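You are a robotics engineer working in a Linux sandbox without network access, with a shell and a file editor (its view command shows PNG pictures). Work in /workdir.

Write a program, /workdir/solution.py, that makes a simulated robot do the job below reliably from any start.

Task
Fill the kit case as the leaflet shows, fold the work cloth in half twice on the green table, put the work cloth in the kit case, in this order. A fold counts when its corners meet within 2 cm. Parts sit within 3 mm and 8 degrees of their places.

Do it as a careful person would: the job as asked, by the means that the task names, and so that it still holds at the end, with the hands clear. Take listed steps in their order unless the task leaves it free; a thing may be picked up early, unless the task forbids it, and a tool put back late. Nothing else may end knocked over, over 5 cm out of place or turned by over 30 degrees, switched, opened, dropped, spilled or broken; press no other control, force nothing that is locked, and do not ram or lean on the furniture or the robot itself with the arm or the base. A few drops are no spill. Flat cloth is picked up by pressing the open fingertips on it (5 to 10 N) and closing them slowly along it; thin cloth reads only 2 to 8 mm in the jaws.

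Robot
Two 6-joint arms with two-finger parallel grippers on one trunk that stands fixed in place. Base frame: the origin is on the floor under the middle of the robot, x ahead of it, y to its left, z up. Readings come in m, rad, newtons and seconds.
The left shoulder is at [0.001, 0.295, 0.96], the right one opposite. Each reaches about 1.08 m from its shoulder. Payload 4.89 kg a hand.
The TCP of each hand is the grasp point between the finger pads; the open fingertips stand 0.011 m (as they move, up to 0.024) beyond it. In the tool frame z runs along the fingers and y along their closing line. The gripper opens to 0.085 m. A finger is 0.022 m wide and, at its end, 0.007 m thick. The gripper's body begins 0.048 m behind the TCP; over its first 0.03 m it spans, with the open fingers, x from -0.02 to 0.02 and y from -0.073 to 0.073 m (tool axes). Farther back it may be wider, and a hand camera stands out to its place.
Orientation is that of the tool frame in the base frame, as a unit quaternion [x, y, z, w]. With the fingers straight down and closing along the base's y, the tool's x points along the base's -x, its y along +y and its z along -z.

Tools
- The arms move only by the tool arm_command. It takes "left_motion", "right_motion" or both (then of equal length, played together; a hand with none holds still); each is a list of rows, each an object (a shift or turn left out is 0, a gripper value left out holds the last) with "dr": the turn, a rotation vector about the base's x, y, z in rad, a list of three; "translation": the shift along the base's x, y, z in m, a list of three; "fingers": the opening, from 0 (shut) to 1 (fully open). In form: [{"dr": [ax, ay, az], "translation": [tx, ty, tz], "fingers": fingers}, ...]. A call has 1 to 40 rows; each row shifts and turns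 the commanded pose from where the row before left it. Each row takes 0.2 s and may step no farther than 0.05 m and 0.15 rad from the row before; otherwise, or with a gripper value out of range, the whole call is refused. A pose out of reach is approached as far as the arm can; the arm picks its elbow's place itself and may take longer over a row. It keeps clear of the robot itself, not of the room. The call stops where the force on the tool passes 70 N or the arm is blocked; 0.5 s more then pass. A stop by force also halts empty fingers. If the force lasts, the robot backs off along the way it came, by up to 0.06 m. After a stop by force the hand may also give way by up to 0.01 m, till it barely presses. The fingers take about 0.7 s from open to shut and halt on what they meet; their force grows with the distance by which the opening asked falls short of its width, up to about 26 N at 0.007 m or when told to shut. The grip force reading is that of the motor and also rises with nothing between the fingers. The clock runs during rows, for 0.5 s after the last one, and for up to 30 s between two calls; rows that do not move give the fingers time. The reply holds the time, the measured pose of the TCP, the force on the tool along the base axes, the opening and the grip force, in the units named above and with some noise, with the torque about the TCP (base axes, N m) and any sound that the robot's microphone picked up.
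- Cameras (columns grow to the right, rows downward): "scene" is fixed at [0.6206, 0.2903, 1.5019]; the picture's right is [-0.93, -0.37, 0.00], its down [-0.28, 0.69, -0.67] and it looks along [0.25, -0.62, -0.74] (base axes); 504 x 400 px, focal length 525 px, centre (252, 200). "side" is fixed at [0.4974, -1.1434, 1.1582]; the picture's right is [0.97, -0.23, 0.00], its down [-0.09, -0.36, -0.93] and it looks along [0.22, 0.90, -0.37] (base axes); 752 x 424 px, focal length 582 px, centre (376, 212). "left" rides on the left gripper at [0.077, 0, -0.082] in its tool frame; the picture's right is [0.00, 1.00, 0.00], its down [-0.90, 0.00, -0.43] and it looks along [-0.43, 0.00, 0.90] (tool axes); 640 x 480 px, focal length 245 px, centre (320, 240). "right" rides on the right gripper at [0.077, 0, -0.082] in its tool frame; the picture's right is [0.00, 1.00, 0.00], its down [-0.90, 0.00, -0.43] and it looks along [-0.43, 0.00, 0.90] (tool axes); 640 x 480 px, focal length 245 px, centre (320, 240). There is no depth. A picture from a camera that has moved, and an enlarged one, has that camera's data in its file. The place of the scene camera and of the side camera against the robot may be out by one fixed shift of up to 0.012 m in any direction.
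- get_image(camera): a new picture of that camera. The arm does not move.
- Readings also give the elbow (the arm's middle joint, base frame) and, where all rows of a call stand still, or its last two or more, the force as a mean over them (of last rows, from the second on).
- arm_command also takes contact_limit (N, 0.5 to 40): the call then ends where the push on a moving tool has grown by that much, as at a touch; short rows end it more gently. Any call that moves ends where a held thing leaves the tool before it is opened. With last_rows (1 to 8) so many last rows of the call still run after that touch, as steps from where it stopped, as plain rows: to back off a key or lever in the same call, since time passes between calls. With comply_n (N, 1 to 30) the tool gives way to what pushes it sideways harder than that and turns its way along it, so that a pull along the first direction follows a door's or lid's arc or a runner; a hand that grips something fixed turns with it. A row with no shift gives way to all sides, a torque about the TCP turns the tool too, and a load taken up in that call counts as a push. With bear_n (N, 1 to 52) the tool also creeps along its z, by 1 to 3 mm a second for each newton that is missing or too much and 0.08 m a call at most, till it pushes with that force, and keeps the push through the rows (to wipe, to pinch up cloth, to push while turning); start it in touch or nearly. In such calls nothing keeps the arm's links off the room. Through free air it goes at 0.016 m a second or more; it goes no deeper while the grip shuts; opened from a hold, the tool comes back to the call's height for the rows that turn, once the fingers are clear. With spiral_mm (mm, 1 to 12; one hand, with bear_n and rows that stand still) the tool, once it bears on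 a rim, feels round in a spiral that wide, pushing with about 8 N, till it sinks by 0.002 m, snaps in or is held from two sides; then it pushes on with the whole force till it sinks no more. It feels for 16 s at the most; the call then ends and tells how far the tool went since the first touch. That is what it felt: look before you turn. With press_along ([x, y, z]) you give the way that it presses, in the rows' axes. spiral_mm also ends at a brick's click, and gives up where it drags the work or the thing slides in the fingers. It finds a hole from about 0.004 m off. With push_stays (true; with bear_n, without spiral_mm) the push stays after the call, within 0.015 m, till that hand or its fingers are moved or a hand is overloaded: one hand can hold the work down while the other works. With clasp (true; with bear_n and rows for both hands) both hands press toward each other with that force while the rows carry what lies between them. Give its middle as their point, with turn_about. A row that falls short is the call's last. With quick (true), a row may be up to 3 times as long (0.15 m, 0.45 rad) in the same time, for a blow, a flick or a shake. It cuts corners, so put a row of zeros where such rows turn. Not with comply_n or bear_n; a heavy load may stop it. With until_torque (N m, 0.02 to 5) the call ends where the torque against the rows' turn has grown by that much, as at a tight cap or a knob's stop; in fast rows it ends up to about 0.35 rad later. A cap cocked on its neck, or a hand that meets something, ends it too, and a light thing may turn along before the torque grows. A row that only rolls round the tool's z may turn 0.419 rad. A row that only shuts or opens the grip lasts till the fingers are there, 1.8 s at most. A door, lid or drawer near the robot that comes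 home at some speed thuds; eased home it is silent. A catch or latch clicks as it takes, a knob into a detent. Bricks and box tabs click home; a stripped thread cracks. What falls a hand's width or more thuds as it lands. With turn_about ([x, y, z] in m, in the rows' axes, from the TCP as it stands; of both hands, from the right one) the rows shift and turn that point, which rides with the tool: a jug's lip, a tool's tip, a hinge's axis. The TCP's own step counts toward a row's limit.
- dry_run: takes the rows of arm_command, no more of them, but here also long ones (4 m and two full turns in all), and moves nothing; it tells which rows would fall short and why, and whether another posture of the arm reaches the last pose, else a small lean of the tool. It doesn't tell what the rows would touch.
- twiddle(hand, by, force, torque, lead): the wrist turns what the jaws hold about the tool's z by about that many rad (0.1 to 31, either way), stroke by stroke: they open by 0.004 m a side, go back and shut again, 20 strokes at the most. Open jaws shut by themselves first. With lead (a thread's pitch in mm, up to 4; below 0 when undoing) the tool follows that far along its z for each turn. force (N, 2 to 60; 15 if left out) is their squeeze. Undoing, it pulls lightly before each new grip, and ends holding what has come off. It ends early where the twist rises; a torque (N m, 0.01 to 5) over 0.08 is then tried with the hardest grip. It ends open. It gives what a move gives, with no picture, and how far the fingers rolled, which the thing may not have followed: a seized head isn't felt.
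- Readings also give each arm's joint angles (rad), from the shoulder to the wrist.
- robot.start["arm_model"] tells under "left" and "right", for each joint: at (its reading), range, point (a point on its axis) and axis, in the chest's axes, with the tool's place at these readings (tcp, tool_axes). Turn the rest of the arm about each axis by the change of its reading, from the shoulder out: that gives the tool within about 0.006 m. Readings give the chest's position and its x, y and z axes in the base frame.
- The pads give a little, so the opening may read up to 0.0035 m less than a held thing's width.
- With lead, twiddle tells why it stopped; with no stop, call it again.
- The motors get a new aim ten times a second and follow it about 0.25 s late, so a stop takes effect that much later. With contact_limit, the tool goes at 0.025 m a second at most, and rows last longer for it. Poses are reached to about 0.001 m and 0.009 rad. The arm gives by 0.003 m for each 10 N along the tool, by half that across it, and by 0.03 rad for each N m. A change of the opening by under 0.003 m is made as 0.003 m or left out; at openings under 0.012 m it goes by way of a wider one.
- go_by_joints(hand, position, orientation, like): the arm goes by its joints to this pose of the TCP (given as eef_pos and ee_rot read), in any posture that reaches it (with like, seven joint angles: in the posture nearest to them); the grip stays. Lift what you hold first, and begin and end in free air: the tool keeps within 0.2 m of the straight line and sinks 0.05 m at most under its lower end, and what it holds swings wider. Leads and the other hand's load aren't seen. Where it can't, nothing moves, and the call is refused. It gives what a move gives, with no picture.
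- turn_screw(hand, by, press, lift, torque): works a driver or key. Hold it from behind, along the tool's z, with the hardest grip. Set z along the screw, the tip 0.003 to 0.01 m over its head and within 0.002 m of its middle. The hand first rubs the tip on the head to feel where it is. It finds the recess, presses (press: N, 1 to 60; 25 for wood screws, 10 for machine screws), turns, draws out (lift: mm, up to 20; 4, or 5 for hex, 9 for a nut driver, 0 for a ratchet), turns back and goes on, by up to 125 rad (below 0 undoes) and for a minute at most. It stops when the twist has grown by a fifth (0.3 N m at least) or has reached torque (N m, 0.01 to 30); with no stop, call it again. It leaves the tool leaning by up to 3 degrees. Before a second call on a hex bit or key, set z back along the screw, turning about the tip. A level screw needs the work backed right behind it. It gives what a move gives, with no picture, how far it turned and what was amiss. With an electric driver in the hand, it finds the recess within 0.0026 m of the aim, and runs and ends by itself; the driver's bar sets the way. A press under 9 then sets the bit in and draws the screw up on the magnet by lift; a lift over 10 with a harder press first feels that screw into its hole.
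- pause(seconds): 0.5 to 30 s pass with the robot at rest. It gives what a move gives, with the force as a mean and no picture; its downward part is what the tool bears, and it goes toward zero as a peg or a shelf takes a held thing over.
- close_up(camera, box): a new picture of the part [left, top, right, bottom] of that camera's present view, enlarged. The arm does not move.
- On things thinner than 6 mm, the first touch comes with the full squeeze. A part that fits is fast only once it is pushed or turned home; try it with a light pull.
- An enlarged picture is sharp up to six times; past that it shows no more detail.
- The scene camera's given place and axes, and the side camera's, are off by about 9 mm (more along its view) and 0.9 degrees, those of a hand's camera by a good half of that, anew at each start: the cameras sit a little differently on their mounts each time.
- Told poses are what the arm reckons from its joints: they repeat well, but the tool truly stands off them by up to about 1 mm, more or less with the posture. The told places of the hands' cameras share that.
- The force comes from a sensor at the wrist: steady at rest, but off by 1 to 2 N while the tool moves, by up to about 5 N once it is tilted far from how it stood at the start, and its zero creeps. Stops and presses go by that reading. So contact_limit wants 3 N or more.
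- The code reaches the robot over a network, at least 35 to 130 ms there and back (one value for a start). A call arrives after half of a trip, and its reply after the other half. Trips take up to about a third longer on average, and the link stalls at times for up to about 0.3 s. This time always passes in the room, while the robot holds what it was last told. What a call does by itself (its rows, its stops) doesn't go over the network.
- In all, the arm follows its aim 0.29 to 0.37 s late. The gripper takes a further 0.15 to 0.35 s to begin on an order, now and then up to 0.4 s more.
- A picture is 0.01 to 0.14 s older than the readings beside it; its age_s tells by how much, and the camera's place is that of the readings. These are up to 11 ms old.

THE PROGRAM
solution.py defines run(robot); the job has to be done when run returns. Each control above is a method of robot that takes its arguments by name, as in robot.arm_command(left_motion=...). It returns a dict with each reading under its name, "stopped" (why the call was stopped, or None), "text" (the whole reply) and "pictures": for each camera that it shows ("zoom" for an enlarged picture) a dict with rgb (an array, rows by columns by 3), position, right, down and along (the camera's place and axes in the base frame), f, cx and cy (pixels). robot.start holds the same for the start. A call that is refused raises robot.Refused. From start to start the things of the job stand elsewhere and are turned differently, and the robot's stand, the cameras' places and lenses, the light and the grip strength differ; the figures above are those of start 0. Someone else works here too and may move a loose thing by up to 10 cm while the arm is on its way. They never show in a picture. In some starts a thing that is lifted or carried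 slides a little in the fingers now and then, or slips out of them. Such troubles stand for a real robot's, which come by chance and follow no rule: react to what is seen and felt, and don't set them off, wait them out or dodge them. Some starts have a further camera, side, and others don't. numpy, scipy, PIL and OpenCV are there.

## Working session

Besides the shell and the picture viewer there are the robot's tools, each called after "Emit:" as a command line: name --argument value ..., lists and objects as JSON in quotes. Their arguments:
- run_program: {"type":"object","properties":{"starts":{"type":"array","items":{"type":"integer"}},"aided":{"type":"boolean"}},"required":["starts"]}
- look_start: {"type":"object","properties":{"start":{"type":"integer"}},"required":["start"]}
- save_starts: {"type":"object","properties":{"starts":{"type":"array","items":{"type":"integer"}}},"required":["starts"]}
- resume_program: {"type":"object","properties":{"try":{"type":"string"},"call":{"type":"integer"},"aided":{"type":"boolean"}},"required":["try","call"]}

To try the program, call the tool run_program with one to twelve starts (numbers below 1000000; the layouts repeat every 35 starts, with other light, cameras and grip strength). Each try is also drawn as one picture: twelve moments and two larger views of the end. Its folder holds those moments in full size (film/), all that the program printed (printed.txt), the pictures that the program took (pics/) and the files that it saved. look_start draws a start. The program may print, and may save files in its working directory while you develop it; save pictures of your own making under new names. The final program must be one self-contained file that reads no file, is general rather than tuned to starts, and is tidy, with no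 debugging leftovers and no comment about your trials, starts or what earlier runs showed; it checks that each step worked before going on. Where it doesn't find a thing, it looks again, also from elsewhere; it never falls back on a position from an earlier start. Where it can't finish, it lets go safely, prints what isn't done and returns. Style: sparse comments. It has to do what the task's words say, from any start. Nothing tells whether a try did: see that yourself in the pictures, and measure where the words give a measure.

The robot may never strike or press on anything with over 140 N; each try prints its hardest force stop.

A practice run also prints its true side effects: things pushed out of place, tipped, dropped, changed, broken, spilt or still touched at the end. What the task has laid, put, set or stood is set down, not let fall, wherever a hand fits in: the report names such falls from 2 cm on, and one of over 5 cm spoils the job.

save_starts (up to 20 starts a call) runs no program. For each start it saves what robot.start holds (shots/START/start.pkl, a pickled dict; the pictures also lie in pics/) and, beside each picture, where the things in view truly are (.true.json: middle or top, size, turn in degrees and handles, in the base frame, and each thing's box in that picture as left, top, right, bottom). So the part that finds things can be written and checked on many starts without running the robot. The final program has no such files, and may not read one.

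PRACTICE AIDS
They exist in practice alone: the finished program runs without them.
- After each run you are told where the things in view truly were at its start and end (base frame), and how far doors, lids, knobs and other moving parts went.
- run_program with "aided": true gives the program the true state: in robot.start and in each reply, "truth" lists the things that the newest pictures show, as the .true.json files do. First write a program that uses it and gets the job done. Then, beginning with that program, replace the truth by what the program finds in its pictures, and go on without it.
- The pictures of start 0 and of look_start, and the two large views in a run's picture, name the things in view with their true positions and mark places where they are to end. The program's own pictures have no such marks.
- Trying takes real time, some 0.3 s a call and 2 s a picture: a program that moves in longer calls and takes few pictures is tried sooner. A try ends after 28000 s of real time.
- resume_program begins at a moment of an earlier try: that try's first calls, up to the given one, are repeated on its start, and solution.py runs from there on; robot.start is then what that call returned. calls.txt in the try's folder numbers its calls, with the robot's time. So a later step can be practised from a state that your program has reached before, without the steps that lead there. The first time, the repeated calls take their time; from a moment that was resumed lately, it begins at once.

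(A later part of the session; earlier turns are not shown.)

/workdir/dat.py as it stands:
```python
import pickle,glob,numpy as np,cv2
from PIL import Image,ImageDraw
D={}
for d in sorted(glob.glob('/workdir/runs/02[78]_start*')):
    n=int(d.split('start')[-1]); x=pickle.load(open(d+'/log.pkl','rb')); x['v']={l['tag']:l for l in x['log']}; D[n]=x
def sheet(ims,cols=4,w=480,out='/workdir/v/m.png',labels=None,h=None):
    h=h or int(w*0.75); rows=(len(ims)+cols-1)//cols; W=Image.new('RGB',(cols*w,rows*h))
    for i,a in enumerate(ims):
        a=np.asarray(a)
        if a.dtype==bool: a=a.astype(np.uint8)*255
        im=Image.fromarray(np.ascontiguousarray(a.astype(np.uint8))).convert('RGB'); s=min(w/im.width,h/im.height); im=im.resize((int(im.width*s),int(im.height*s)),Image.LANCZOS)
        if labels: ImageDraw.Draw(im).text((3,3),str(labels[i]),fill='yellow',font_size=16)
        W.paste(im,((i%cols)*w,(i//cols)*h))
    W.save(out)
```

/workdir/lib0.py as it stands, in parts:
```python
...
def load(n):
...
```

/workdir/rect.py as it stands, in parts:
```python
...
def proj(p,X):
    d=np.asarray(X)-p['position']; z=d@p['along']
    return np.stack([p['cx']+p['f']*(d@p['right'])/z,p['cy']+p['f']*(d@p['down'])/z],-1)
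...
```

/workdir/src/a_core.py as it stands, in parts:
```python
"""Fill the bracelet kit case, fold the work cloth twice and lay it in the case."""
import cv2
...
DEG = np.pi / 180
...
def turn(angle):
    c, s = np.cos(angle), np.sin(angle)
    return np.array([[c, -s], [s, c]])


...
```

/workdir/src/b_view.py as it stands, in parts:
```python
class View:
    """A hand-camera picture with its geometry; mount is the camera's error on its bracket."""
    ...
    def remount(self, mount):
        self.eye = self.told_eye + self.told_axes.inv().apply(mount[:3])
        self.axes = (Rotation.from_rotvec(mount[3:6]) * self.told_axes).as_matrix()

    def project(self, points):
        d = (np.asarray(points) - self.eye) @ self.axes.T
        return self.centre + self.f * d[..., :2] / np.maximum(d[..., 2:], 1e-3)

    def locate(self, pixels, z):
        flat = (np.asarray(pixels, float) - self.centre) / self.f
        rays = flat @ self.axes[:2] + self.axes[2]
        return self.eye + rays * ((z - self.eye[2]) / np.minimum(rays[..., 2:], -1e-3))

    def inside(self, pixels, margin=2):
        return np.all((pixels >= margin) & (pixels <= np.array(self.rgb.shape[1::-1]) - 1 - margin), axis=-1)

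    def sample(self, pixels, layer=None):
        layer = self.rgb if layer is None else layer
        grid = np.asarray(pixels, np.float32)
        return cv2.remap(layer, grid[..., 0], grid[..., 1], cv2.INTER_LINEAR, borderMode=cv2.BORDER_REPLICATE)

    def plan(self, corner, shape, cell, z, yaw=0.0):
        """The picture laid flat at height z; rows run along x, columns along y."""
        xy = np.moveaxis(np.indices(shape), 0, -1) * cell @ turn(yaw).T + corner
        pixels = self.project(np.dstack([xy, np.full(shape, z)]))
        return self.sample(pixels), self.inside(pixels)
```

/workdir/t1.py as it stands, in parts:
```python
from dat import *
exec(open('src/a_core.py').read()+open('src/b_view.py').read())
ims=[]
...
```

View /workdir/v/m.png

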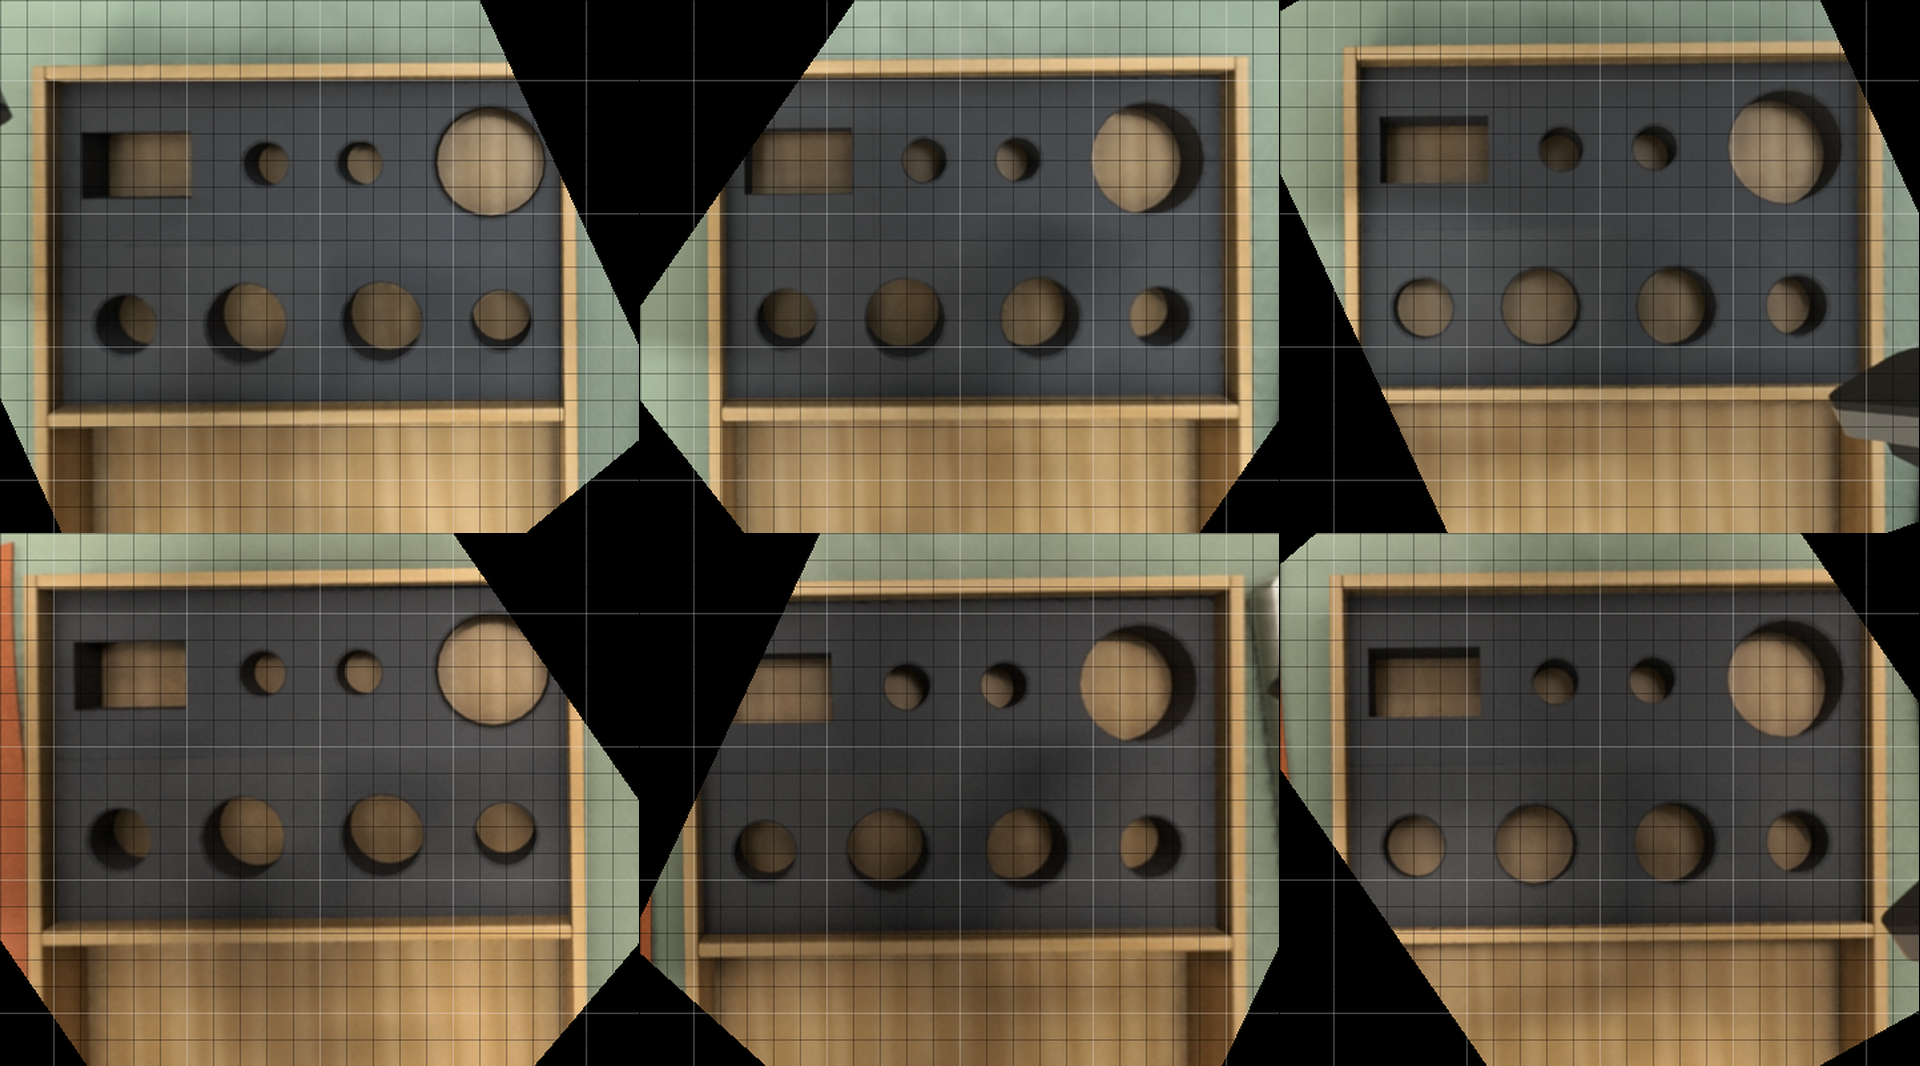

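```bash
cd /workdir && cat >> src/b_view.py <<'E'

    def edges(self, layer, points, tangents, reach):
        """Finds where the layer falls most steeply to the right of a contour, seen from above."""
        at = self.project(points)
        along = self.project(points + 1e-4 * tangents) - at
        normal = along[:, ::-1] * [-1, 1] / np.linalg.norm(along, axis=1, keepdims=True)
        steps = np.arange(-reach - 2, reach + 2.1, 0.5)
        profile = self.sample(at[:, None] + steps[:, None] * normal[:, None], layer)
        fall = -ndimage.gaussian_filter1d(profile, 2, axis=1, order=1, mode="nearest")
        k, i = np.arange(len(at)), 4 + fall[:, 4:-4].argmax(axis=1)
        before, peak, after = fall[k, i - 1], fall[k, i], fall[k, i + 1]
        found = (peak >= before) & (peak >= after) & self.inside(at, reach + 2)
        offset = steps[i] + 0.25 * (after - before) / np.maximum(2 * peak - before - after, 1e-6)
        return at + np.where(found, offset, 0)[:, None] * normal, normal, np.where(found, 2 * peak, 0)
E
cat > t2.py <<'E'
from dat import *
exec(open('src/a_core.py').read()+open('src/b_view.py').read())
P0=np.array([[-.1225,-.063,.0125,.0205],[-.1225,-.014,.0085,0],[-.1225,.021,.0085,0],[-.1225,.070,.021,0],[-.063,-.068,.0115,0],[-.063,-.022,.015,0],[-.063,.029,.015,0],[-.063,.073,.0115,0]])
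def outline(p):
    if p[3]==0:
        a=np.linspace(0,2*np.pi,40,endpoint=False); u=np.c_[np.cos(a),np.sin(a)]
        return p[:2]+p[2]*u, u@turn(np.pi/2).T
    s=np.linspace(-.8,.8,10); o=np.ones(10)
    q=np.r_[np.c_[o,s],np.c_[-s,o],np.c_[-o,-s],np.c_[s,-o]]; t=np.repeat([[0,1],[-1,0],[0,-1],[1,0]],10,0)
    return p[:2]+q*p[2:4],t
def depth(p,xy):
    d=xy-p[:2]
    return p[2]-np.linalg.norm(d,axis=1) if p[3]==0 else (p[2:4]-np.abs(d)).min(1)
def world(c,xy,z): return np.c_[xy@turn(c[2]).T+c[:2],np.broadcast_to(z,len(xy))]
def model(P,zs):
    xy=np.concatenate([outline(p)[0] for p in P]); return np.r_[xy,xy],np.repeat(zs,len(xy))
def measure(v,c,P,zs,reach):
    xy,z=model(P,zs); t=np.concatenate([outline(p)[1] for p in P]*2)
    X=world(c,xy,z); px=v.project(X); keep=np.zeros(len(X),bool)
    for j in range(16):
        s=slice(40*j,40*j+40); o=v.locate(px[s],zs[1-j//8])[:,:2]
        keep[s]=depth(P[j%8],(o-c[:2])@turn(c[2]))>0.0012
    m,nrm,st=v.edges(v.layer,X,np.c_[t@turn(c[2]).T,0*z],reach)
    keep&=st>2
    return keep,m[keep],nrm[keep]
def coarse(v,c):
    cell=0.001; im,ok=v.plan(c[:2]+turn(c[2])@[-0.19,-0.13],(200,260),cell,0.760,c[2]); g=(im[...,0]-0.7*im[...,2])
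    g=np.where(ok,g,g[ok].mean()).astype(np.float32)
    xy=np.moveaxis(np.indices((160,220)),0,-1).reshape(-1,2)*cell+[-0.17,-0.11]
    t=np.max([depth(p,xy)>0 for p in P0],0)*0.5+((np.abs(xy[:,1])>.094)|(xy[:,0]<-.154)|(xy[:,0]>-.032))
    r=cv2.matchTemplate(g,t.reshape(160,220).astype(np.float32),cv2.TM_CCOEFF_NORMED); i=np.unravel_index(r.argmax(),r.shape)
    return np.r_[c[:2]+turn(c[2])@((np.array(i)-20)*cell),c[2]]
res=[]
for n in D:
    k=D[n]['T']['kit case']; c0=np.r_[k['centre'][:2],(k['yaw']+90)*DEG]
    V=[View(D[n]['v']['cal%d'%i]['pic'],np.zeros(6)) for i in range(4)]
    zs=np.array([.762,.746]); M=[]
    for v in V:
        v.layer=v.rgb[...,0]-0.7*v.rgb[...,2]; c=coarse(v,c0)
        for reach in(10,5):
            keep,m,nr=measure(v,c,P0,zs,reach); xy,z=model(P0,zs)
            r=least_squares(lambda q:((v.project(world(q[:3],xy[keep],z[keep]+q[3]))-m)*nr).sum(1),np.r_[c,0],loss='soft_l1',x_scale=1e-3); c=r.x[:3]; zs=zs+r.x[3]
        M.append(measure(v,c,P0,zs,5)); zs=np.array([.762,.746])
    def unpack(q):
        P=P0.copy(); P[:,:3]+=q[8:32].reshape(8,3); P[0,3]+=q[32]; return q[:6],np.array([.762,.746])+q[6:8],P
    def f(q):
        mo,zs,P=unpack(q); xy,z=model(P,zs); X=world(c0,xy,z); out=[]
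        for v,(keep,m,nr) in zip(V,M):
            v.remount(mo); out.append(((v.project(X[keep])-m)*nr).sum(1))
        return np.concatenate(out+[q[:6]*[20,20,20,10,10,10]])
    q=np.zeros(33)
    for it in range(2):
        r=least_squares(f,q,loss='soft_l1',f_scale=.5,x_scale=1e-3); q=r.x; f(q); mo,zs,P=unpack(q)
        if it==0: M=[measure(v,c0,P,zs,3) for v in V]
    print(n,len(r.fun),'mad',np.median(np.abs(r.fun)).round(2),'mount',(mo[:3]*1e3).round(1),(mo[3:]/DEG).round(2),'z',zs.round(4),'mean',(P[:,:2].mean(0)*1e3).round(1)); res.append(P); D[n]['mount']=mo
    e=P[:,:2]-P[:,:2].mean(0)
res=np.array(res); np.set_printoptions(suppress=True)
print((res.mean(0)*1e3).round(2)); print((res.std(0)*1e3).round(2))
pickle.dump({n:D[n]['mount'] for n in D},open('mounts.pkl','wb'))
E
time python3 t2.py
```

```text
0 852 mad 0.12 mount [-1.7 -2.2 -5.2] [-0.44 -0.04 -0.13] z [0.7602 0.7461] mean [-92.    0.6]
1 848 mad 0.13 mount [-0.7 -0.7 -9. ] [ 0.45 -0.07  0.1 ] z [0.7612 0.7472] mean [-92.4   1.9]
14 838 mad 0.13 mount [ 4.6 -2.8  3.5] [ 0.2   0.51 -0.3 ] z [0.7602 0.7464] mean [-95.3  -0.6]
18 835 mad 0.1 mount [ 2.3 -1.2  7.6] [-0.1   0.28 -0.18] z [0.7606 0.7465] mean [-91.6   0.8]
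19 836 mad 0.12 mount [ 2.6 -1.9 10.5] [-0.23 -0.37  0.11] z [0.7607 0.7469] mean [-93.   -2.1]
2 840 mad 0.13 mount [4.7 0.7 0.5] [-0.78 -0.12  0.17] z [0.76   0.7458] mean [-91.7  -1.2]
22 848 mad 0.13 mount [ 4.6 -7.5  5. ] [-0.24 -0.67 -0.01] z [0.7601 0.7458] mean [-92.9   0.7]
33 850 mad 0.1 mount [-2.8 -4.3 -5.9] [ 0.69  0.41 -0.19] z [0.7609 0.7468] mean [-92.2   1.5]
5 840 mad 0.1 mount [-0.3  0.4  2. ] [-0.16  0.04 -0.37] z [0.7593 0.745 ] mean [-92.6   1.1]
6 836 mad 0.13 mount [-0.8  0.2 -1.9] [0.16 0.05 0.26] z [0.7597 0.7457] mean [-92.9  -0.7]
[[-123.1   -67.01   12.74   20.66]
 [-123.15  -18.      8.47    0.  ]
 [-123.19   18.03    8.48    0.  ]
 [-123.3    68.06   21.66    0.  ]
 [ -61.99  -71.91   11.55    0.  ]
 [ -62.1   -25.85   15.16    0.  ]
 [ -62.19   26.19   15.17    0.  ]
 [ -62.24   72.21   11.59    0.  ]]
[[0.96 1.33 0.06 0.07]
 [0.93 1.35 0.03 0.  ]
 [0.95 1.37 0.03 0.  ]
 [1.06 1.41 0.05 0.  ]
 [1.05 1.05 0.05 0.  ]
 [1.01 1.07 0.06 0.  ]
 [1.05 1.11 0.05 0.  ]
 [1.16 1.15 0.05 0.  ]]
real	0m4.713s
user	0m8.529s
sys	0m0.128s
```

```bash
cd /workdir && python3 -c "
from dat import *
N=['mint kit spool','rose kit spool','clasp tin','needle case','glue stick','wax block','blue bead tube']
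sheet([D[n]['v'][t]['pic']['rgb'][60:420,140:500] for t in N for n in [0,1,14,18,19,2,22,33]],8,240,h=240)
"
```

```text
(no output)
```

View /workdir/v/m.png

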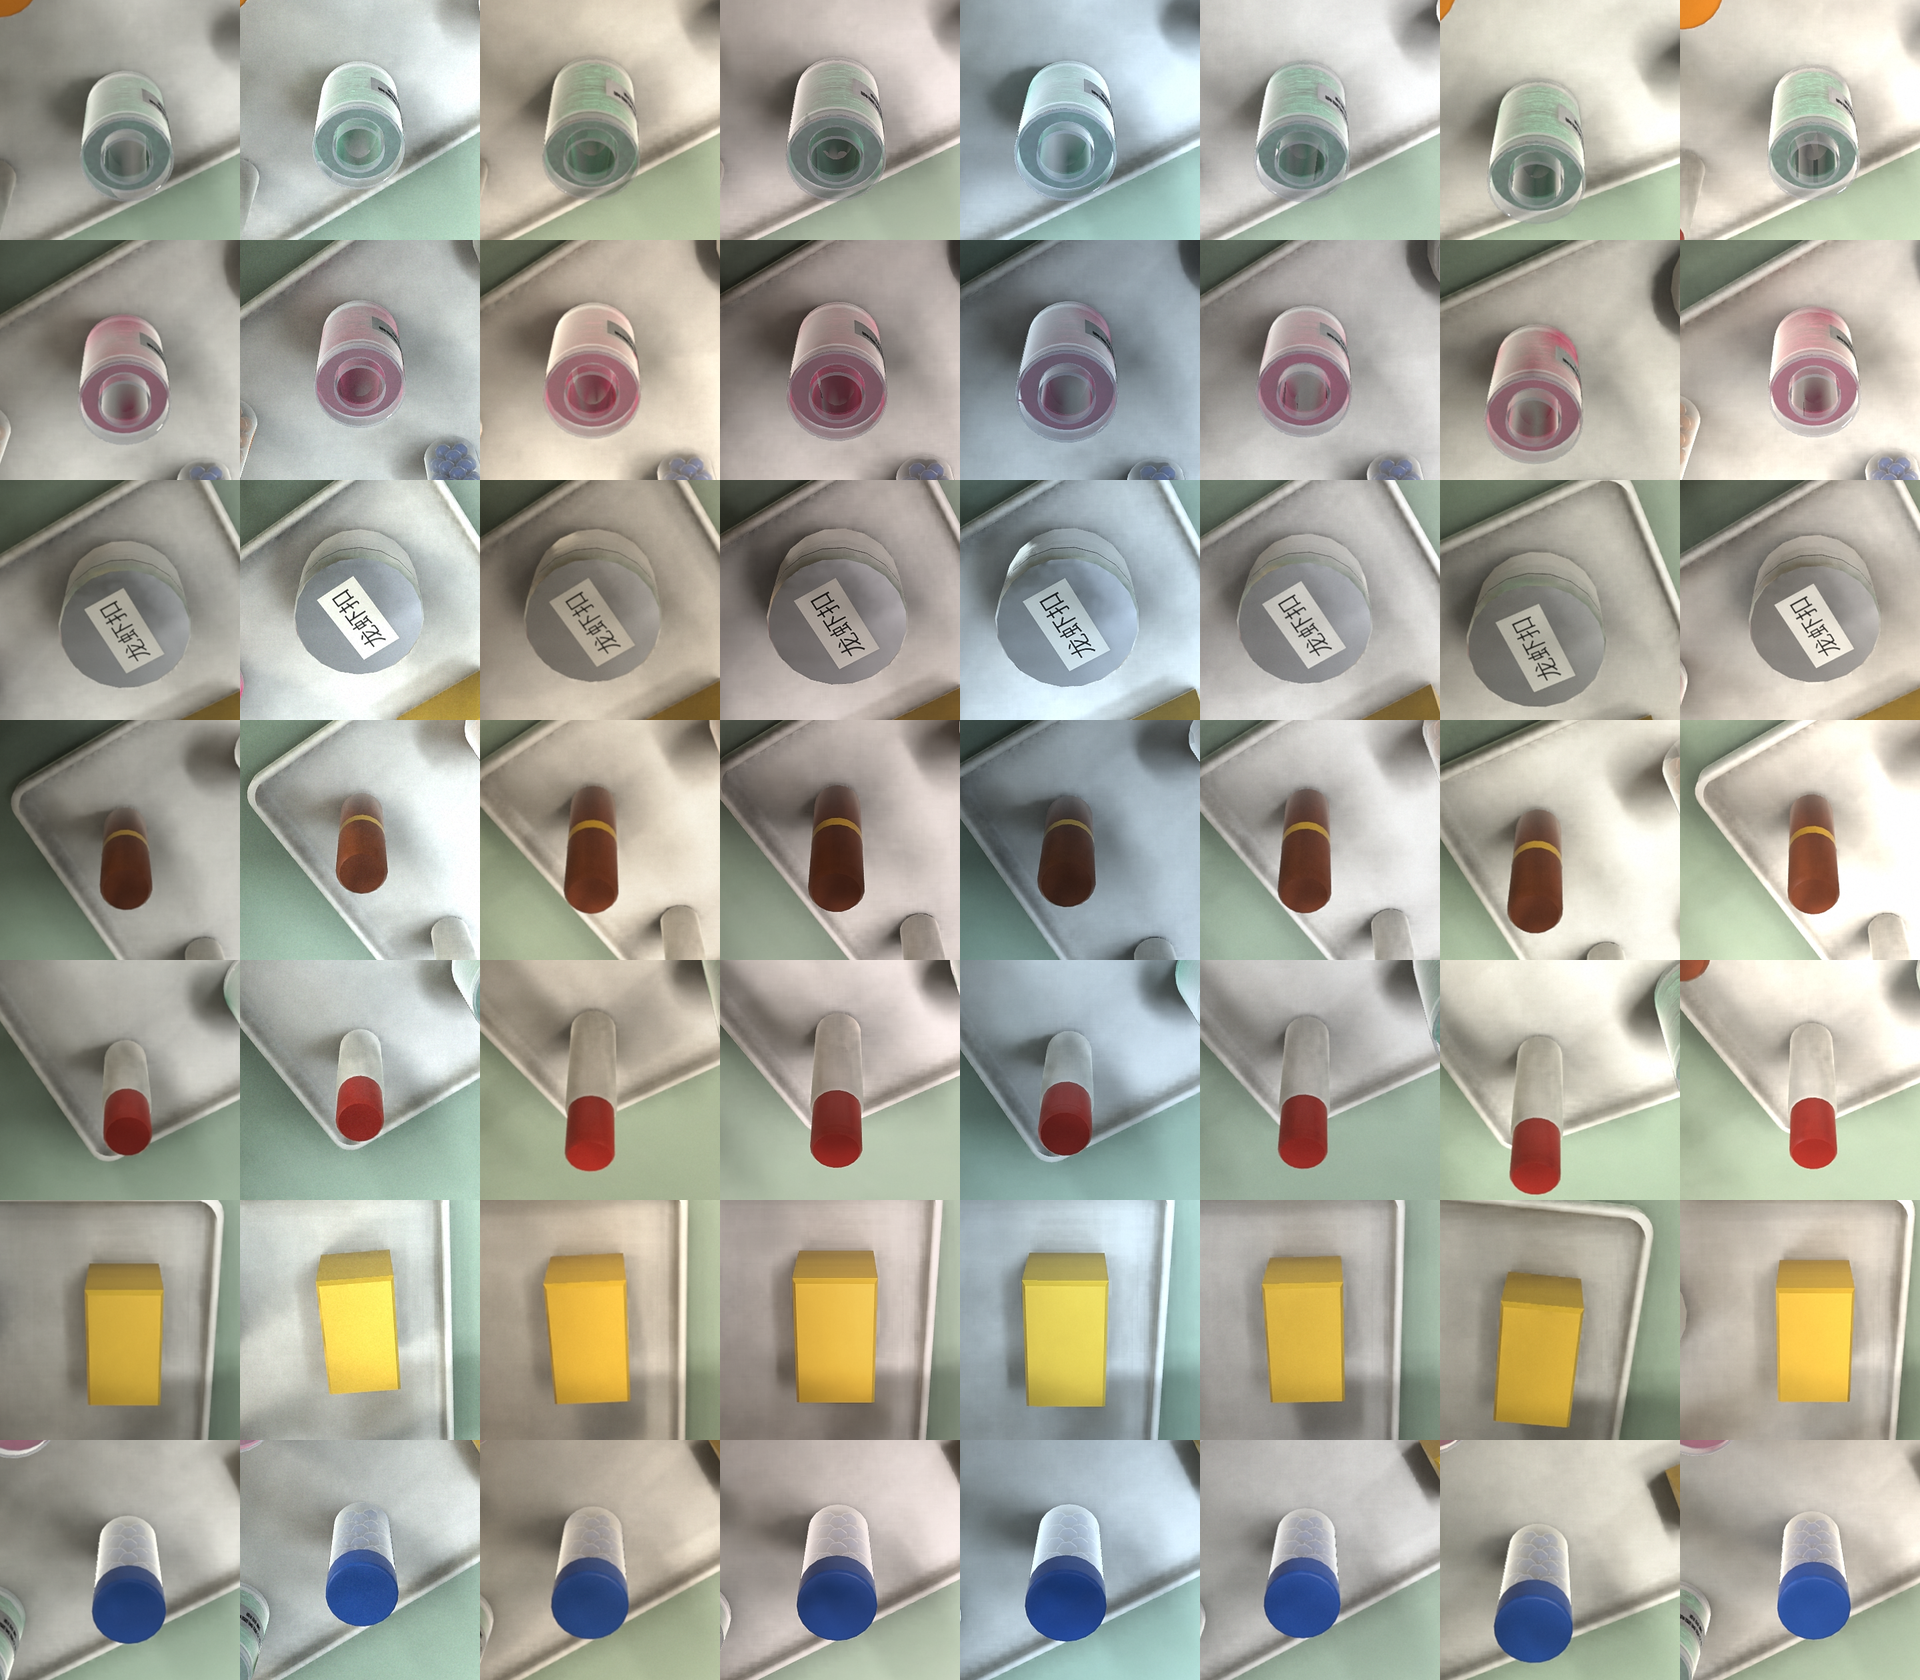

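```bash
cd /workdir && cat > t3.py <<'E'
from dat import *
exec(open('src/a_core.py').read()+open('src/b_view.py').read())
np.set_printoptions(suppress=True,linewidth=200)
MO=pickle.load(open('mounts.pkl','rb'))
N=['mint kit spool','rose kit spool','blue bead tube','amber bead tube','wax block','clasp tin','glue stick','needle case']
out={}
def ch(c): return np.r_[np.log((c[0]+4)/(c[1]+4)),np.log((c[2]+4)/(c[1]+4)),np.log(c.mean())]
for n in D:
    T=D[n]['T']; v=View(D[n]['v']['survey']['pic'],MO[n])
    im,ok=v.plan(np.array([0.63,-0.55]),(60,160),0.005,0.74); px=im[ok]
    g=px[(px[:,1]>px[:,0]*1.02)&(px[:,1]>60)&(px[:,0]>px[:,1]*0.6)]; tb=np.median(g,0); gain=np.array([165,195,165])/tb; print(n,tb,len(g)/len(px))
    def col(v,c,z,r0,r1):
        a=np.linspace(0,6.28,40); r=np.linspace(r0,r1,5); X=np.dstack([c[0]+np.outer(r,np.cos(a)),c[1]+np.outer(r,np.sin(a)),np.full((5,40),z)])
        return ch(np.median(v.sample(v.project(X)).reshape(-1,3),0))
    for k in N:
        t=T[k]; r=min(t['size'][:2])/2
        for tag in ['tray',k]:
            v=View(D[n]['v'][tag]['pic'],MO[n],gain)
            if 'spool' in k: c=col(v,t['centre'],t['foot_top_z'][1]-0.004,0.009,0.012)
            else: c=col(v,t['centre'],t['foot_top_z'][1],0.0,r*0.7)
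            out.setdefault(k,[]).append(c)
            if k=='mint kit spool': out.setdefault('tray',[]).append(col(v,np.array(t['centre'])+[-0.025,-0.03,0],0.744,0,0.005)); out.setdefault('table',[]).append(col(v,np.array(t['centre'])+[0.03,0.045,0],0.74,0,0.005))
    v=View(D[n]['v']['survey']['pic'],MO[n],gain); out.setdefault('cloth',[]).append(col(v,T['work cloth']['centre'],0.74,0,0.08))
    out.setdefault('bay',[]).append(col(v,T['kit case_top']['top'],0.746,0,0.06))
    v=View(D[n]['v']['cloth']['pic'],MO[n],gain); out['cloth'].append(col(v,T['work cloth']['centre'],0.74,0,0.08))
    v=View(D[n]['v']['cal2']['pic'],MO[n],gain); out.setdefault('foam',[]).append(col(v,np.array(T['kit case']['centre'])+[-0.09,0,0],0.76,0,0.01))
for k,c in out.items(): c=np.array(c); print(k.ljust(16),c.mean(0).round(2),c.std(0).round(2),c.min(0).round(2),c.max(0).round(2))
E
python3 t3.py
```

```text
0 [164.01758 183.20898 160.60156] 0.4665066777963272
1 [173.56445 202.27344 184.06543] 0.5390470232509644
14 [176.8125  188.18457 156.85352] 0.36930330015715035
18 [173.8418  185.1875  165.16699] 0.42515973604273594
19 [174.17969 213.03906 207.4248 ] 0.5734463276836158
2 [183.42969 204.30469 184.76172] 0.39179883138564275
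22 [162.46094 178.02246 153.20703] 0.3433489827856025
33 [186.2998  202.125   174.35449] 0.37084291989123613
5 [158.25   176.4414 152.2539] 0.41224404513163393
6 [175.79492 187.28125 160.15625] 0.3223615464994775
mint kit spool   [-0.21 -0.09  4.79] [0.01 0.01 0.1 ] [-0.24 -0.12  4.61] [-0.19 -0.08  4.96]
tray             [-0.05 -0.08  5.3 ] [0.01 0.   0.1 ] [-0.06 -0.08  5.1 ] [-0.04 -0.07  5.49]
table            [-0.17 -0.17  4.99] [0.01 0.01 0.1 ] [-0.19 -0.19  4.79] [-0.16 -0.15  5.24]
rose kit spool   [0.27 0.08 4.74] [0.03 0.01 0.11] [0.22 0.04 4.51] [0.31 0.1  4.91]
blue bead tube   [-0.57  0.55  4.58] [0.02 0.02 0.28] [-0.62  0.5   4.12] [-0.54  0.6   4.93]
amber bead tube  [ 0.45 -1.07  4.46] [0.02 0.1  0.18] [ 0.4  -1.2   4.06] [ 0.47 -0.87  4.75]
wax block        [ 0.07 -0.78  5.16] [0.06 0.19 0.12] [-0.03 -1.01  4.96] [ 0.14 -0.49  5.35]
clasp tin        [-0.06 -0.07  5.26] [0.02 0.03 0.24] [-0.1  -0.11  4.77] [-0.02 -0.02  5.57]
glue stick       [ 1.04 -0.21  4.36] [0.03 0.01 0.23] [ 0.99 -0.23  3.88] [ 1.1  -0.18  4.64]
needle case      [ 0.48 -0.36  4.09] [0.02 0.02 0.25] [ 0.43 -0.4   3.51] [ 0.51 -0.3   4.41]
cloth            [ 0.48 -0.52  4.87] [0.02 0.04 0.09] [ 0.43 -0.58  4.72] [ 0.52 -0.45  5.05]
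bay              [ 0.12 -0.39  5.14] [0.01 0.02 0.11] [ 0.1  -0.41  4.9 ] [ 0.13 -0.35  5.27]
foam             [-0.08 -0.01  4.25] [0.01 0.01 0.13] [-0.09 -0.04  4.  ] [-0.07  0.01  4.49]
```

```bash
cd /workdir && cat > src/b_view.py <<'E'


def chroma(rgb):
    logs = np.log(rgb + np.float32(4))
    return logs[..., [0, 2]] - logs[..., [1]]


def likeness(rgb, colour):
    """1 where the colour is the given one (two log ratios and their spreads), falling to 0."""
    return np.exp(-0.5 * np.sum(((chroma(rgb) - colour[:2]) / colour[2:]) ** 2, axis=-1)).astype(np.float32)


def level(xy, z):
    xy = np.asarray(xy, float)
    return np.concatenate([xy, np.broadcast_to(z, xy.shape[:-1])[..., None]], axis=-1)


class View:
    """A hand-camera picture with its geometry; mount is the camera's error on its bracket."""

    def __init__(self, picture, mount, gain=1.0):
        self.rgb = picture["rgb"].astype(np.float32) * np.float32(gain)
        self.f = picture["f"]
        self.centre = np.array([picture["cx"], picture["cy"]]) - 0.5
        self.told_eye = np.array(picture["position"], float)
        self.told_axes = Rotation.from_matrix([picture["right"], picture["down"], picture["along"]])
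        self.remount(mount)

    def remount(self, mount):
        self.eye = self.told_eye + self.told_axes.inv().apply(mount[:3])
        self.axes = (Rotation.from_rotvec(mount[3:6]) * self.told_axes).as_matrix()

    def project(self, points):
        d = (np.asarray(points) - self.eye) @ self.axes.T
        return self.centre + self.f * d[..., :2] / np.maximum(d[..., 2:], 1e-3)

    def locate(self, pixels, z):
        flat = (np.asarray(pixels, float) - self.centre) / self.f
        rays = flat @ self.axes[:2] + self.axes[2]
        return self.eye + rays * ((z - self.eye[2]) / np.minimum(rays[..., 2:], -1e-3))

    def scale(self, point):
        """Pixels to the metre at that point."""
        return self.f / max((point - self.eye) @ self.axes[2], 0.02)

    def inside(self, pixels, margin=2):
        return np.all((pixels >= margin) & (pixels <= np.array(self.rgb.shape[1::-1]) - 1 - margin), axis=-1)

    def sample(self, pixels, layer=None):
        layer = self.rgb if layer is None else layer
        grid = np.asarray(pixels, np.float32)
        return cv2.remap(layer, grid[..., 0], grid[..., 1], cv2.INTER_LINEAR, borderMode=cv2.BORDER_REPLICATE)

    def plan(self, corner, shape, cell, z, yaw=0.0):
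        """The picture laid flat at height z; rows run along x, columns along y."""
        xy = np.moveaxis(np.indices(shape), 0, -1) * cell @ turn(yaw).T + corner
        pixels = self.project(level(xy, z))
        return self.sample(pixels), self.inside(pixels)

    def edges(self, layer, points, tangents, reach):
        """Finds the edge across a contour: a fall to its right in a plain layer, any step in a coloured one."""
        at = self.project(points)
        along = self.project(points + 1e-4 * tangents) - at
        normal = along[:, ::-1] * [-1, 1] / (np.linalg.norm(along, axis=1, keepdims=True) + 1e-12)
        steps = np.arange(-reach - 2, reach + 2.1, 0.5)
        profile = self.sample(at[:, None] + steps[:, None] * normal[:, None], layer)
        fall = -2 * ndimage.gaussian_filter1d(profile, 2, axis=1, order=1, mode="nearest")
        if fall.ndim == 3:
            fall = np.linalg.norm(fall, axis=2)
        peaks = (fall >= np.roll(fall, 1, 1)) & (fall >= np.roll(fall, -1, 1))
        worth = np.sqrt(np.maximum(fall, 0)) * peaks / (1 + (steps / reach) ** 2)
        k, i = np.arange(len(at)), 4 + worth[:, 4:-4].argmax(axis=1)
        before, peak, after = fall[k, i - 1], fall[k, i], fall[k, i + 1]
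        found = peaks[k, i] & self.inside(at, reach + 2)
        offset = steps[i] + 0.25 * (after - before) / np.maximum(2 * peak - before - after, 1e-6)
        return at + np.where(found, offset, 0)[:, None] * normal, normal, np.where(found, peak, 0)

    def silhouette(self, points, count=72):
        """Points spread round the outline of a convex solid, with their tangents."""
        pixels = self.project(points)
        ring = cv2.convexHull(pixels.astype(np.float32), returnPoints=False).ravel()
        following = np.roll(ring, -1)
        ends = np.r_[0, np.cumsum(np.linalg.norm(pixels[following] - pixels[ring], axis=1))]
        spot = np.interp((np.arange(count) + 0.5) / count * ends[-1], ends, np.arange(len(ends)))
        k = spot.astype(int)
        sides = points[following[k]] - points[ring[k]]
        return points[ring[k]] + (spot - k)[:, None] * sides, sides / np.linalg.norm(sides, axis=1, keepdims=True)
E
cat > t4.py <<'E'
from dat import *
exec(open('src/a_core.py').read()+open('src/b_view.py').read())
np.set_printoptions(suppress=True,linewidth=200)
MO=pickle.load(open('mounts.pkl','rb'))
N=['mint kit spool','rose kit spool','blue bead tube','amber bead tube','wax block','clasp tin','glue stick','needle case']
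def lathe(*prof):
    a=np.linspace(0,2*np.pi,36,endpoint=False); return np.concatenate([level(r*np.c_[np.cos(a),np.sin(a)],z) for r,z in prof])
def block(l,w,h,c):
    s=np.array([[1,1],[1,-1],[-1,1],[-1,-1]]); return np.concatenate([level(s*[l-c,w-c],0),level(s*[l,w],c),level(s*[l,w],h-c),level(s*[l-c,w-c],h)])
SH={'mint kit spool':lathe((.0145,0),(.0145,.044)),'rose kit spool':lathe((.0145,0),(.0145,.044)),'blue bead tube':lathe((.0105,0),(.011,.055),(.010,.056)),'amber bead tube':lathe((.0105,0),(.011,.055),(.010,.056)),
'wax block':block(.02,.012,.032,.001),'clasp tin':lathe((.0205,0),(.021,.030)),'glue stick':lathe((.0077,0),(.008,.061),(.007,.062)),'needle case':lathe((.007,0),(.008,.001),(.008,.050),(.006,.052))}
def fit(v,S,q,k):
    lg=np.log(v.rgb+20)
    def place(q,P): return level(P[:,:2]@turn(q[2]).T+q[:2],P[:,2]+0.744)
    for reach in(0.003,0.0015,0.0008):
        X,t=v.silhouette(place(q,S)); m,nr,st=v.edges(lg,X,t,max(2,reach*v.scale(X[0]))); P=level((X[:,:2]-q[:2])@turn(q[2]),X[:,2]-0.744); ok=st>0.01
        r=least_squares(lambda p:np.r_[(((v.project(place(p,P))-m)*nr).sum(1))[ok],(p[2]-q[2])*(1 if 'wax' in k else 1e3)],q,loss='cauchy',f_scale=max(0.5,reach*v.scale(X[0])/4),x_scale=1e-3); q=r.x
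    return q,v.project(place(q,P)),m,ok,r.fun
ims=[]; E={}
for n in D:
    T=D[n]['T']
    for k in N:
        t=T[k]; q0=np.r_[t['centre'][:2],t['yaw']*DEG]; qs=[]
        for tag in ['tray',k]:
            v=View(D[n]['v'][tag]['pic'],MO[n]); q,px,m,ok,fun=fit(v,SH[k],q0,k); qs.append(q)
        E.setdefault(k,[]).append(np.r_[(qs[0]-q0)[:2]*1e3,(qs[1]-q0)[:2]*1e3,(qs[1]-q0)[2]/DEG,np.median(np.abs(fun)),np.median(fun)])
        if n in(0,14):
            im=cv2.resize(D[n]['v'][k]['pic']['rgb'],None,fx=2,fy=2)
            for p,mm,o in zip(px,m,ok): cv2.circle(im,(int(p[0]*2+1),int(p[1]*2+1)),2,(255,255,0),-1); o and cv2.circle(im,(int(mm[0]*2+1),int(mm[1]*2+1)),1,(255,0,255),-1)
            c=px.mean(0).astype(int)*2; ims.append(im[max(0,c[1]-280):c[1]+280,c[0]-240:c[0]+240])
A=np.array([E[k] for k in N]); common=np.median(A[:,:,2:4],0); print(common.round(1).T)
A[:,:,0:2]-=common; A[:,:,2:4]-=common
for k,e in zip(N,A): print(k.ljust(16),e.mean(0).round(2),e.std(0).round(2))
sheet(ims,6,320,h=373)
E
time python3 t4.py
```

```text
[[ 0.1  0.  -2.4  0.4 -1.   0.6 -0.7  0.2 -0.6 -1.3]
 [ 0.5  0.3 -1.1  0.3 -2.5 -1.3 -0.9  0.7  0.4 -0.9]]
mint kit spool   [-0.31  0.24  0.3   0.54 -0.    0.73 -0.53] [1.36 0.38 0.37 0.45 0.   0.21 0.23]
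rose kit spool   [ 0.6   0.61  0.21  0.27  0.    0.99 -0.96] [0.56 0.44 0.18 0.22 0.01 0.19 0.22]
blue bead tube   [-0.2  -0.   -0.01 -0.03  0.    0.5   0.17] [0.18 0.24 0.2  0.19 0.   0.08 0.18]
amber bead tube  [-0.1   0.61 -0.06 -0.08  0.    0.52  0.14] [1.09 0.38 0.2  0.3  0.   0.06 0.19]
wax block        [ 0.18  0.01  0.18  0.3   0.17  0.8  -0.8 ] [0.37 0.21 0.25 0.3  0.46 0.12 0.12]
clasp tin        [ 0.05  0.69 -0.32 -0.56  0.    0.98 -0.94] [0.36 0.69 0.27 0.34 0.   0.14 0.21]
glue stick       [-0.68  0.14 -0.36 -0.64  0.    0.82 -0.04] [1.78 0.75 0.28 0.39 0.   0.09 0.18]
needle case      [ 0.04  0.69  0.12  0.05 -0.    0.64 -0.61] [0.36 0.53 0.24 0.32 0.01 0.27 0.27]
real	0m4.520s
user	0m3.955s
sys	0m0.513s
```

View /workdir/v/m.png

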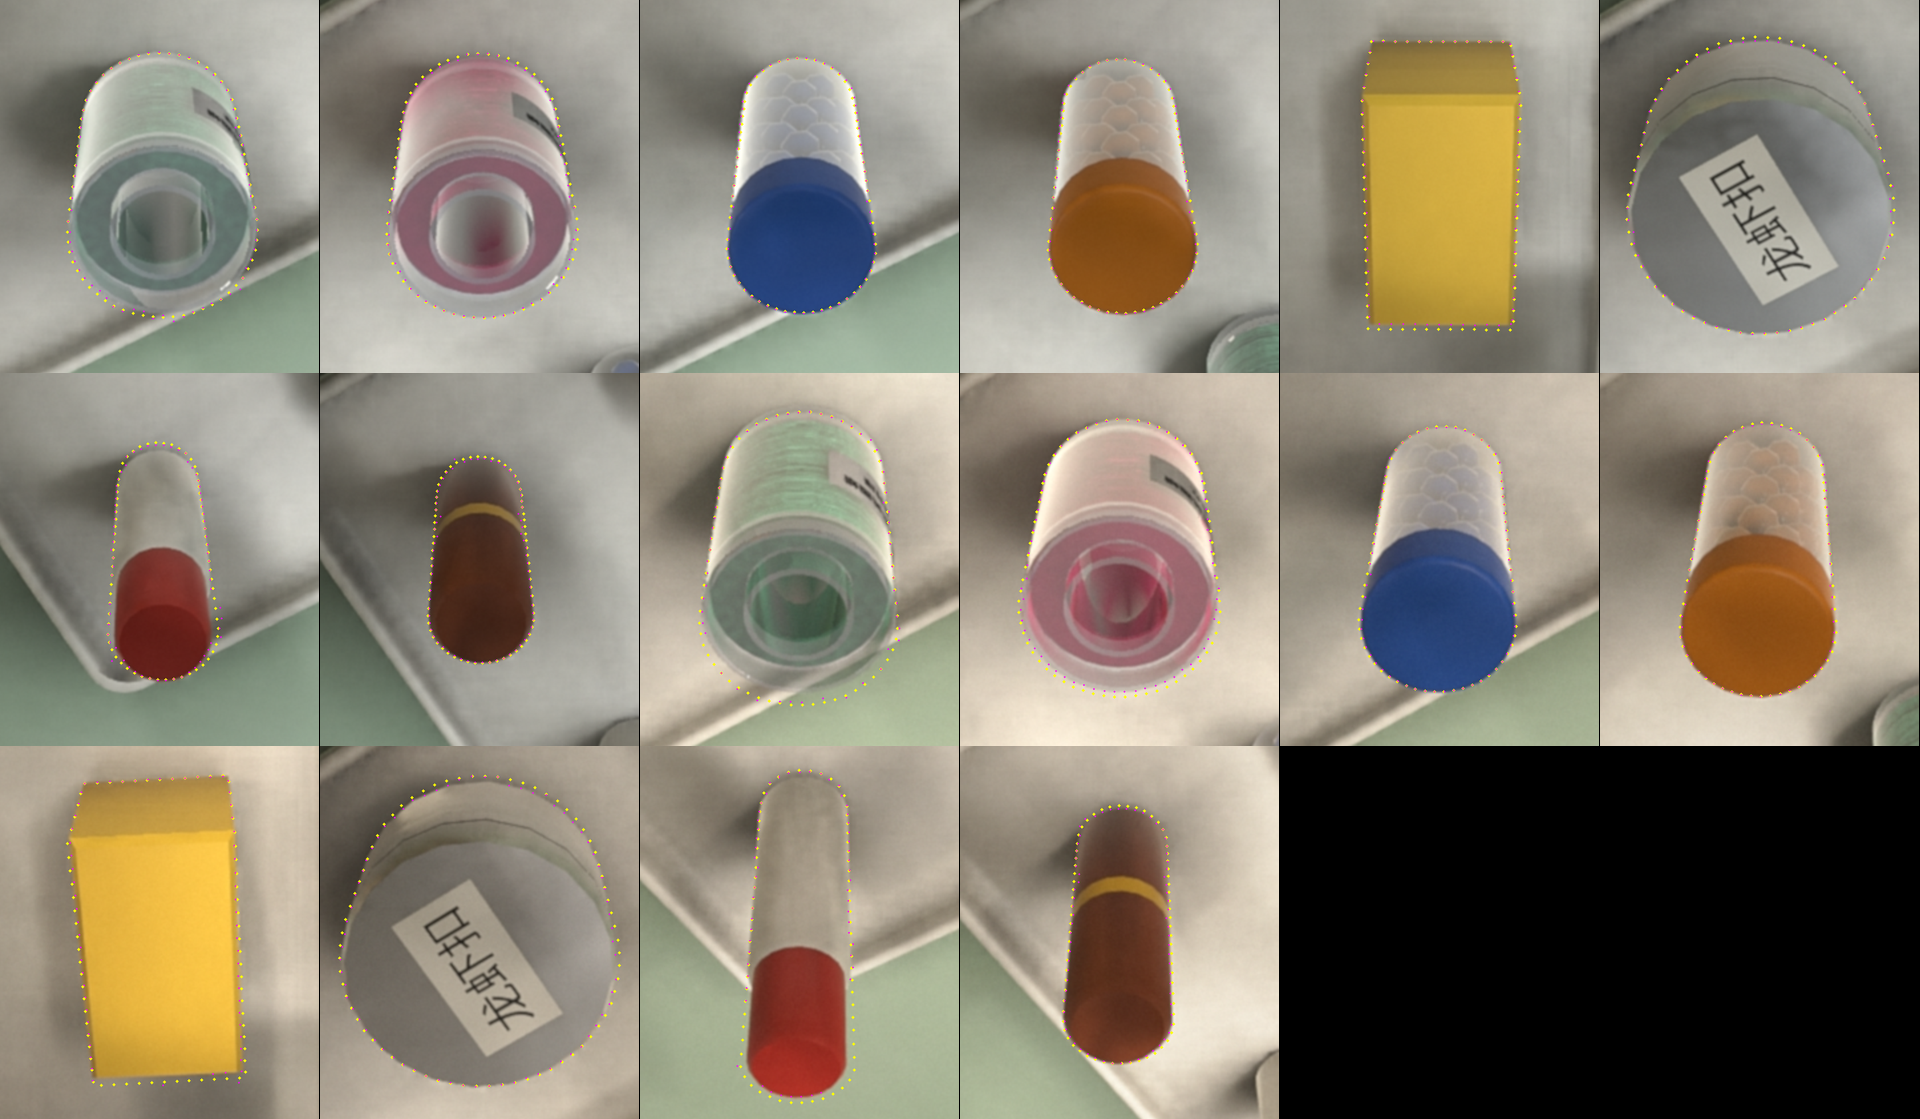

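```bash
cd /workdir && cat > t5.py <<'E'
src=open('t4.py').read(); exec(src[:src.index('ims=[]; E={}')])
def circ(r,z,n=36):
    a=np.linspace(0,2*np.pi,n,endpoint=False); u=np.c_[np.cos(a),np.sin(a)]; return level(r*u,z),level(u@turn(np.pi/2).T,0)
P0={'spool':[.0142,.0142,.0435,.0128,.038],'tube':[.0105,.011,.055,.011,.055],'tin':[.0203,.0208,.030,.0208,.030],'glue':[.0075,.0072,.0612,.007,.061],'needle':[.0075,.0078,.0505,.006,.052],'wax':[.0198,.0118,.0312,.0,.0]}
for kind,p in P0.items():
    p=np.array(p); items=[]
    for n in D:
        for k in N:
            if kind in k:
                t=D[n]['T'][k]; items.append([View(D[n]['v'][k]['pic'],MO[n]),np.r_[t['centre'][:2],t['yaw']*DEG],k])
    def solid(p):
        if kind=='wax': s=np.array([[1,1],[1,-1],[-1,1],[-1,-1]]); return np.r_[level(s*p[:2],0.0005),level(s*p[:2],p[2])]
        return lathe((p[0],0),(p[1],p[2]))
    def place(q,P): return level(P[:,:2]@turn(q[2]).T+q[:2],P[:,2]+0.744)
    for it in items: it[1]=fit(it[0],solid(p),it[1],it[2])[0]
    for rep in range(3):
        M=[]
        for v,q,k in items:
            lg=np.log(v.rgb+20); X,t=v.silhouette(place(q,solid(p))); P=level((X[:,:2]-q[:2])@turn(q[2]),X[:,2]-0.744)
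            if kind=='spool': c,ct=circ(p[3],p[4]); X=np.r_[X,place(q,c)]; t=np.r_[t,level(ct[:,:2]@turn(q[2]).T,0)]
            m,nr,st=v.edges(lg,X,t,(0.001 if rep==0 else 0.0006)*v.scale(X[0])); M.append((P,m,nr,st>0.01))
        def f(x):
            pp=x[:5]; out=[(pp-P0[kind])*500]
            for i,((v,q,k),(P,m,nr,ok)) in enumerate(zip(items,M)):
                u=P[:,2]/p[2]
                if kind=='wax': Q=level(P[:,:2]*pp[:2]/p[:2],u*pp[2])
                else: Q=level(P[:,:2]*((pp[0]+(pp[1]-pp[0])*u)/(p[0]+(p[1]-p[0])*u))[:,None],u*pp[2])
                if kind=='spool': Q=np.r_[Q,circ(pp[3],pp[4])[0]]
                out.append((((v.project(place(np.r_[x[5+2*i:7+2*i],q[2]],Q))-m)*nr).sum(1))[ok])
            return np.concatenate(out)
        r=least_squares(f,np.r_[p,np.concatenate([it[1][:2] for it in items])],loss='cauchy',f_scale=1,x_scale=1e-3); p=r.x[:5]
        for i,it in enumerate(items): it[1][:2]=r.x[5+2*i:7+2*i]
    print(kind,(p*1e3).round(2),np.median(np.abs(r.fun)).round(2))
E
time python3 t5.py
```

```text
spool [14.31 14.28 43.51 13.46 37.6 ] 0.36
tube [10.84 10.79 55.08 11.   55.  ] 0.26
tin [21.01 20.96 27.75 20.8  30.  ] 0.38
glue [ 8.19  6.93 60.73  7.   61.  ] 0.69
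needle [ 7.96  7.9  49.    6.   52.  ] 0.33
wax [20.29 12.01 28.16  0.   -0.  ] 0.21
real	0m4.899s
user	0m8.436s
sys	0m0.244s
```

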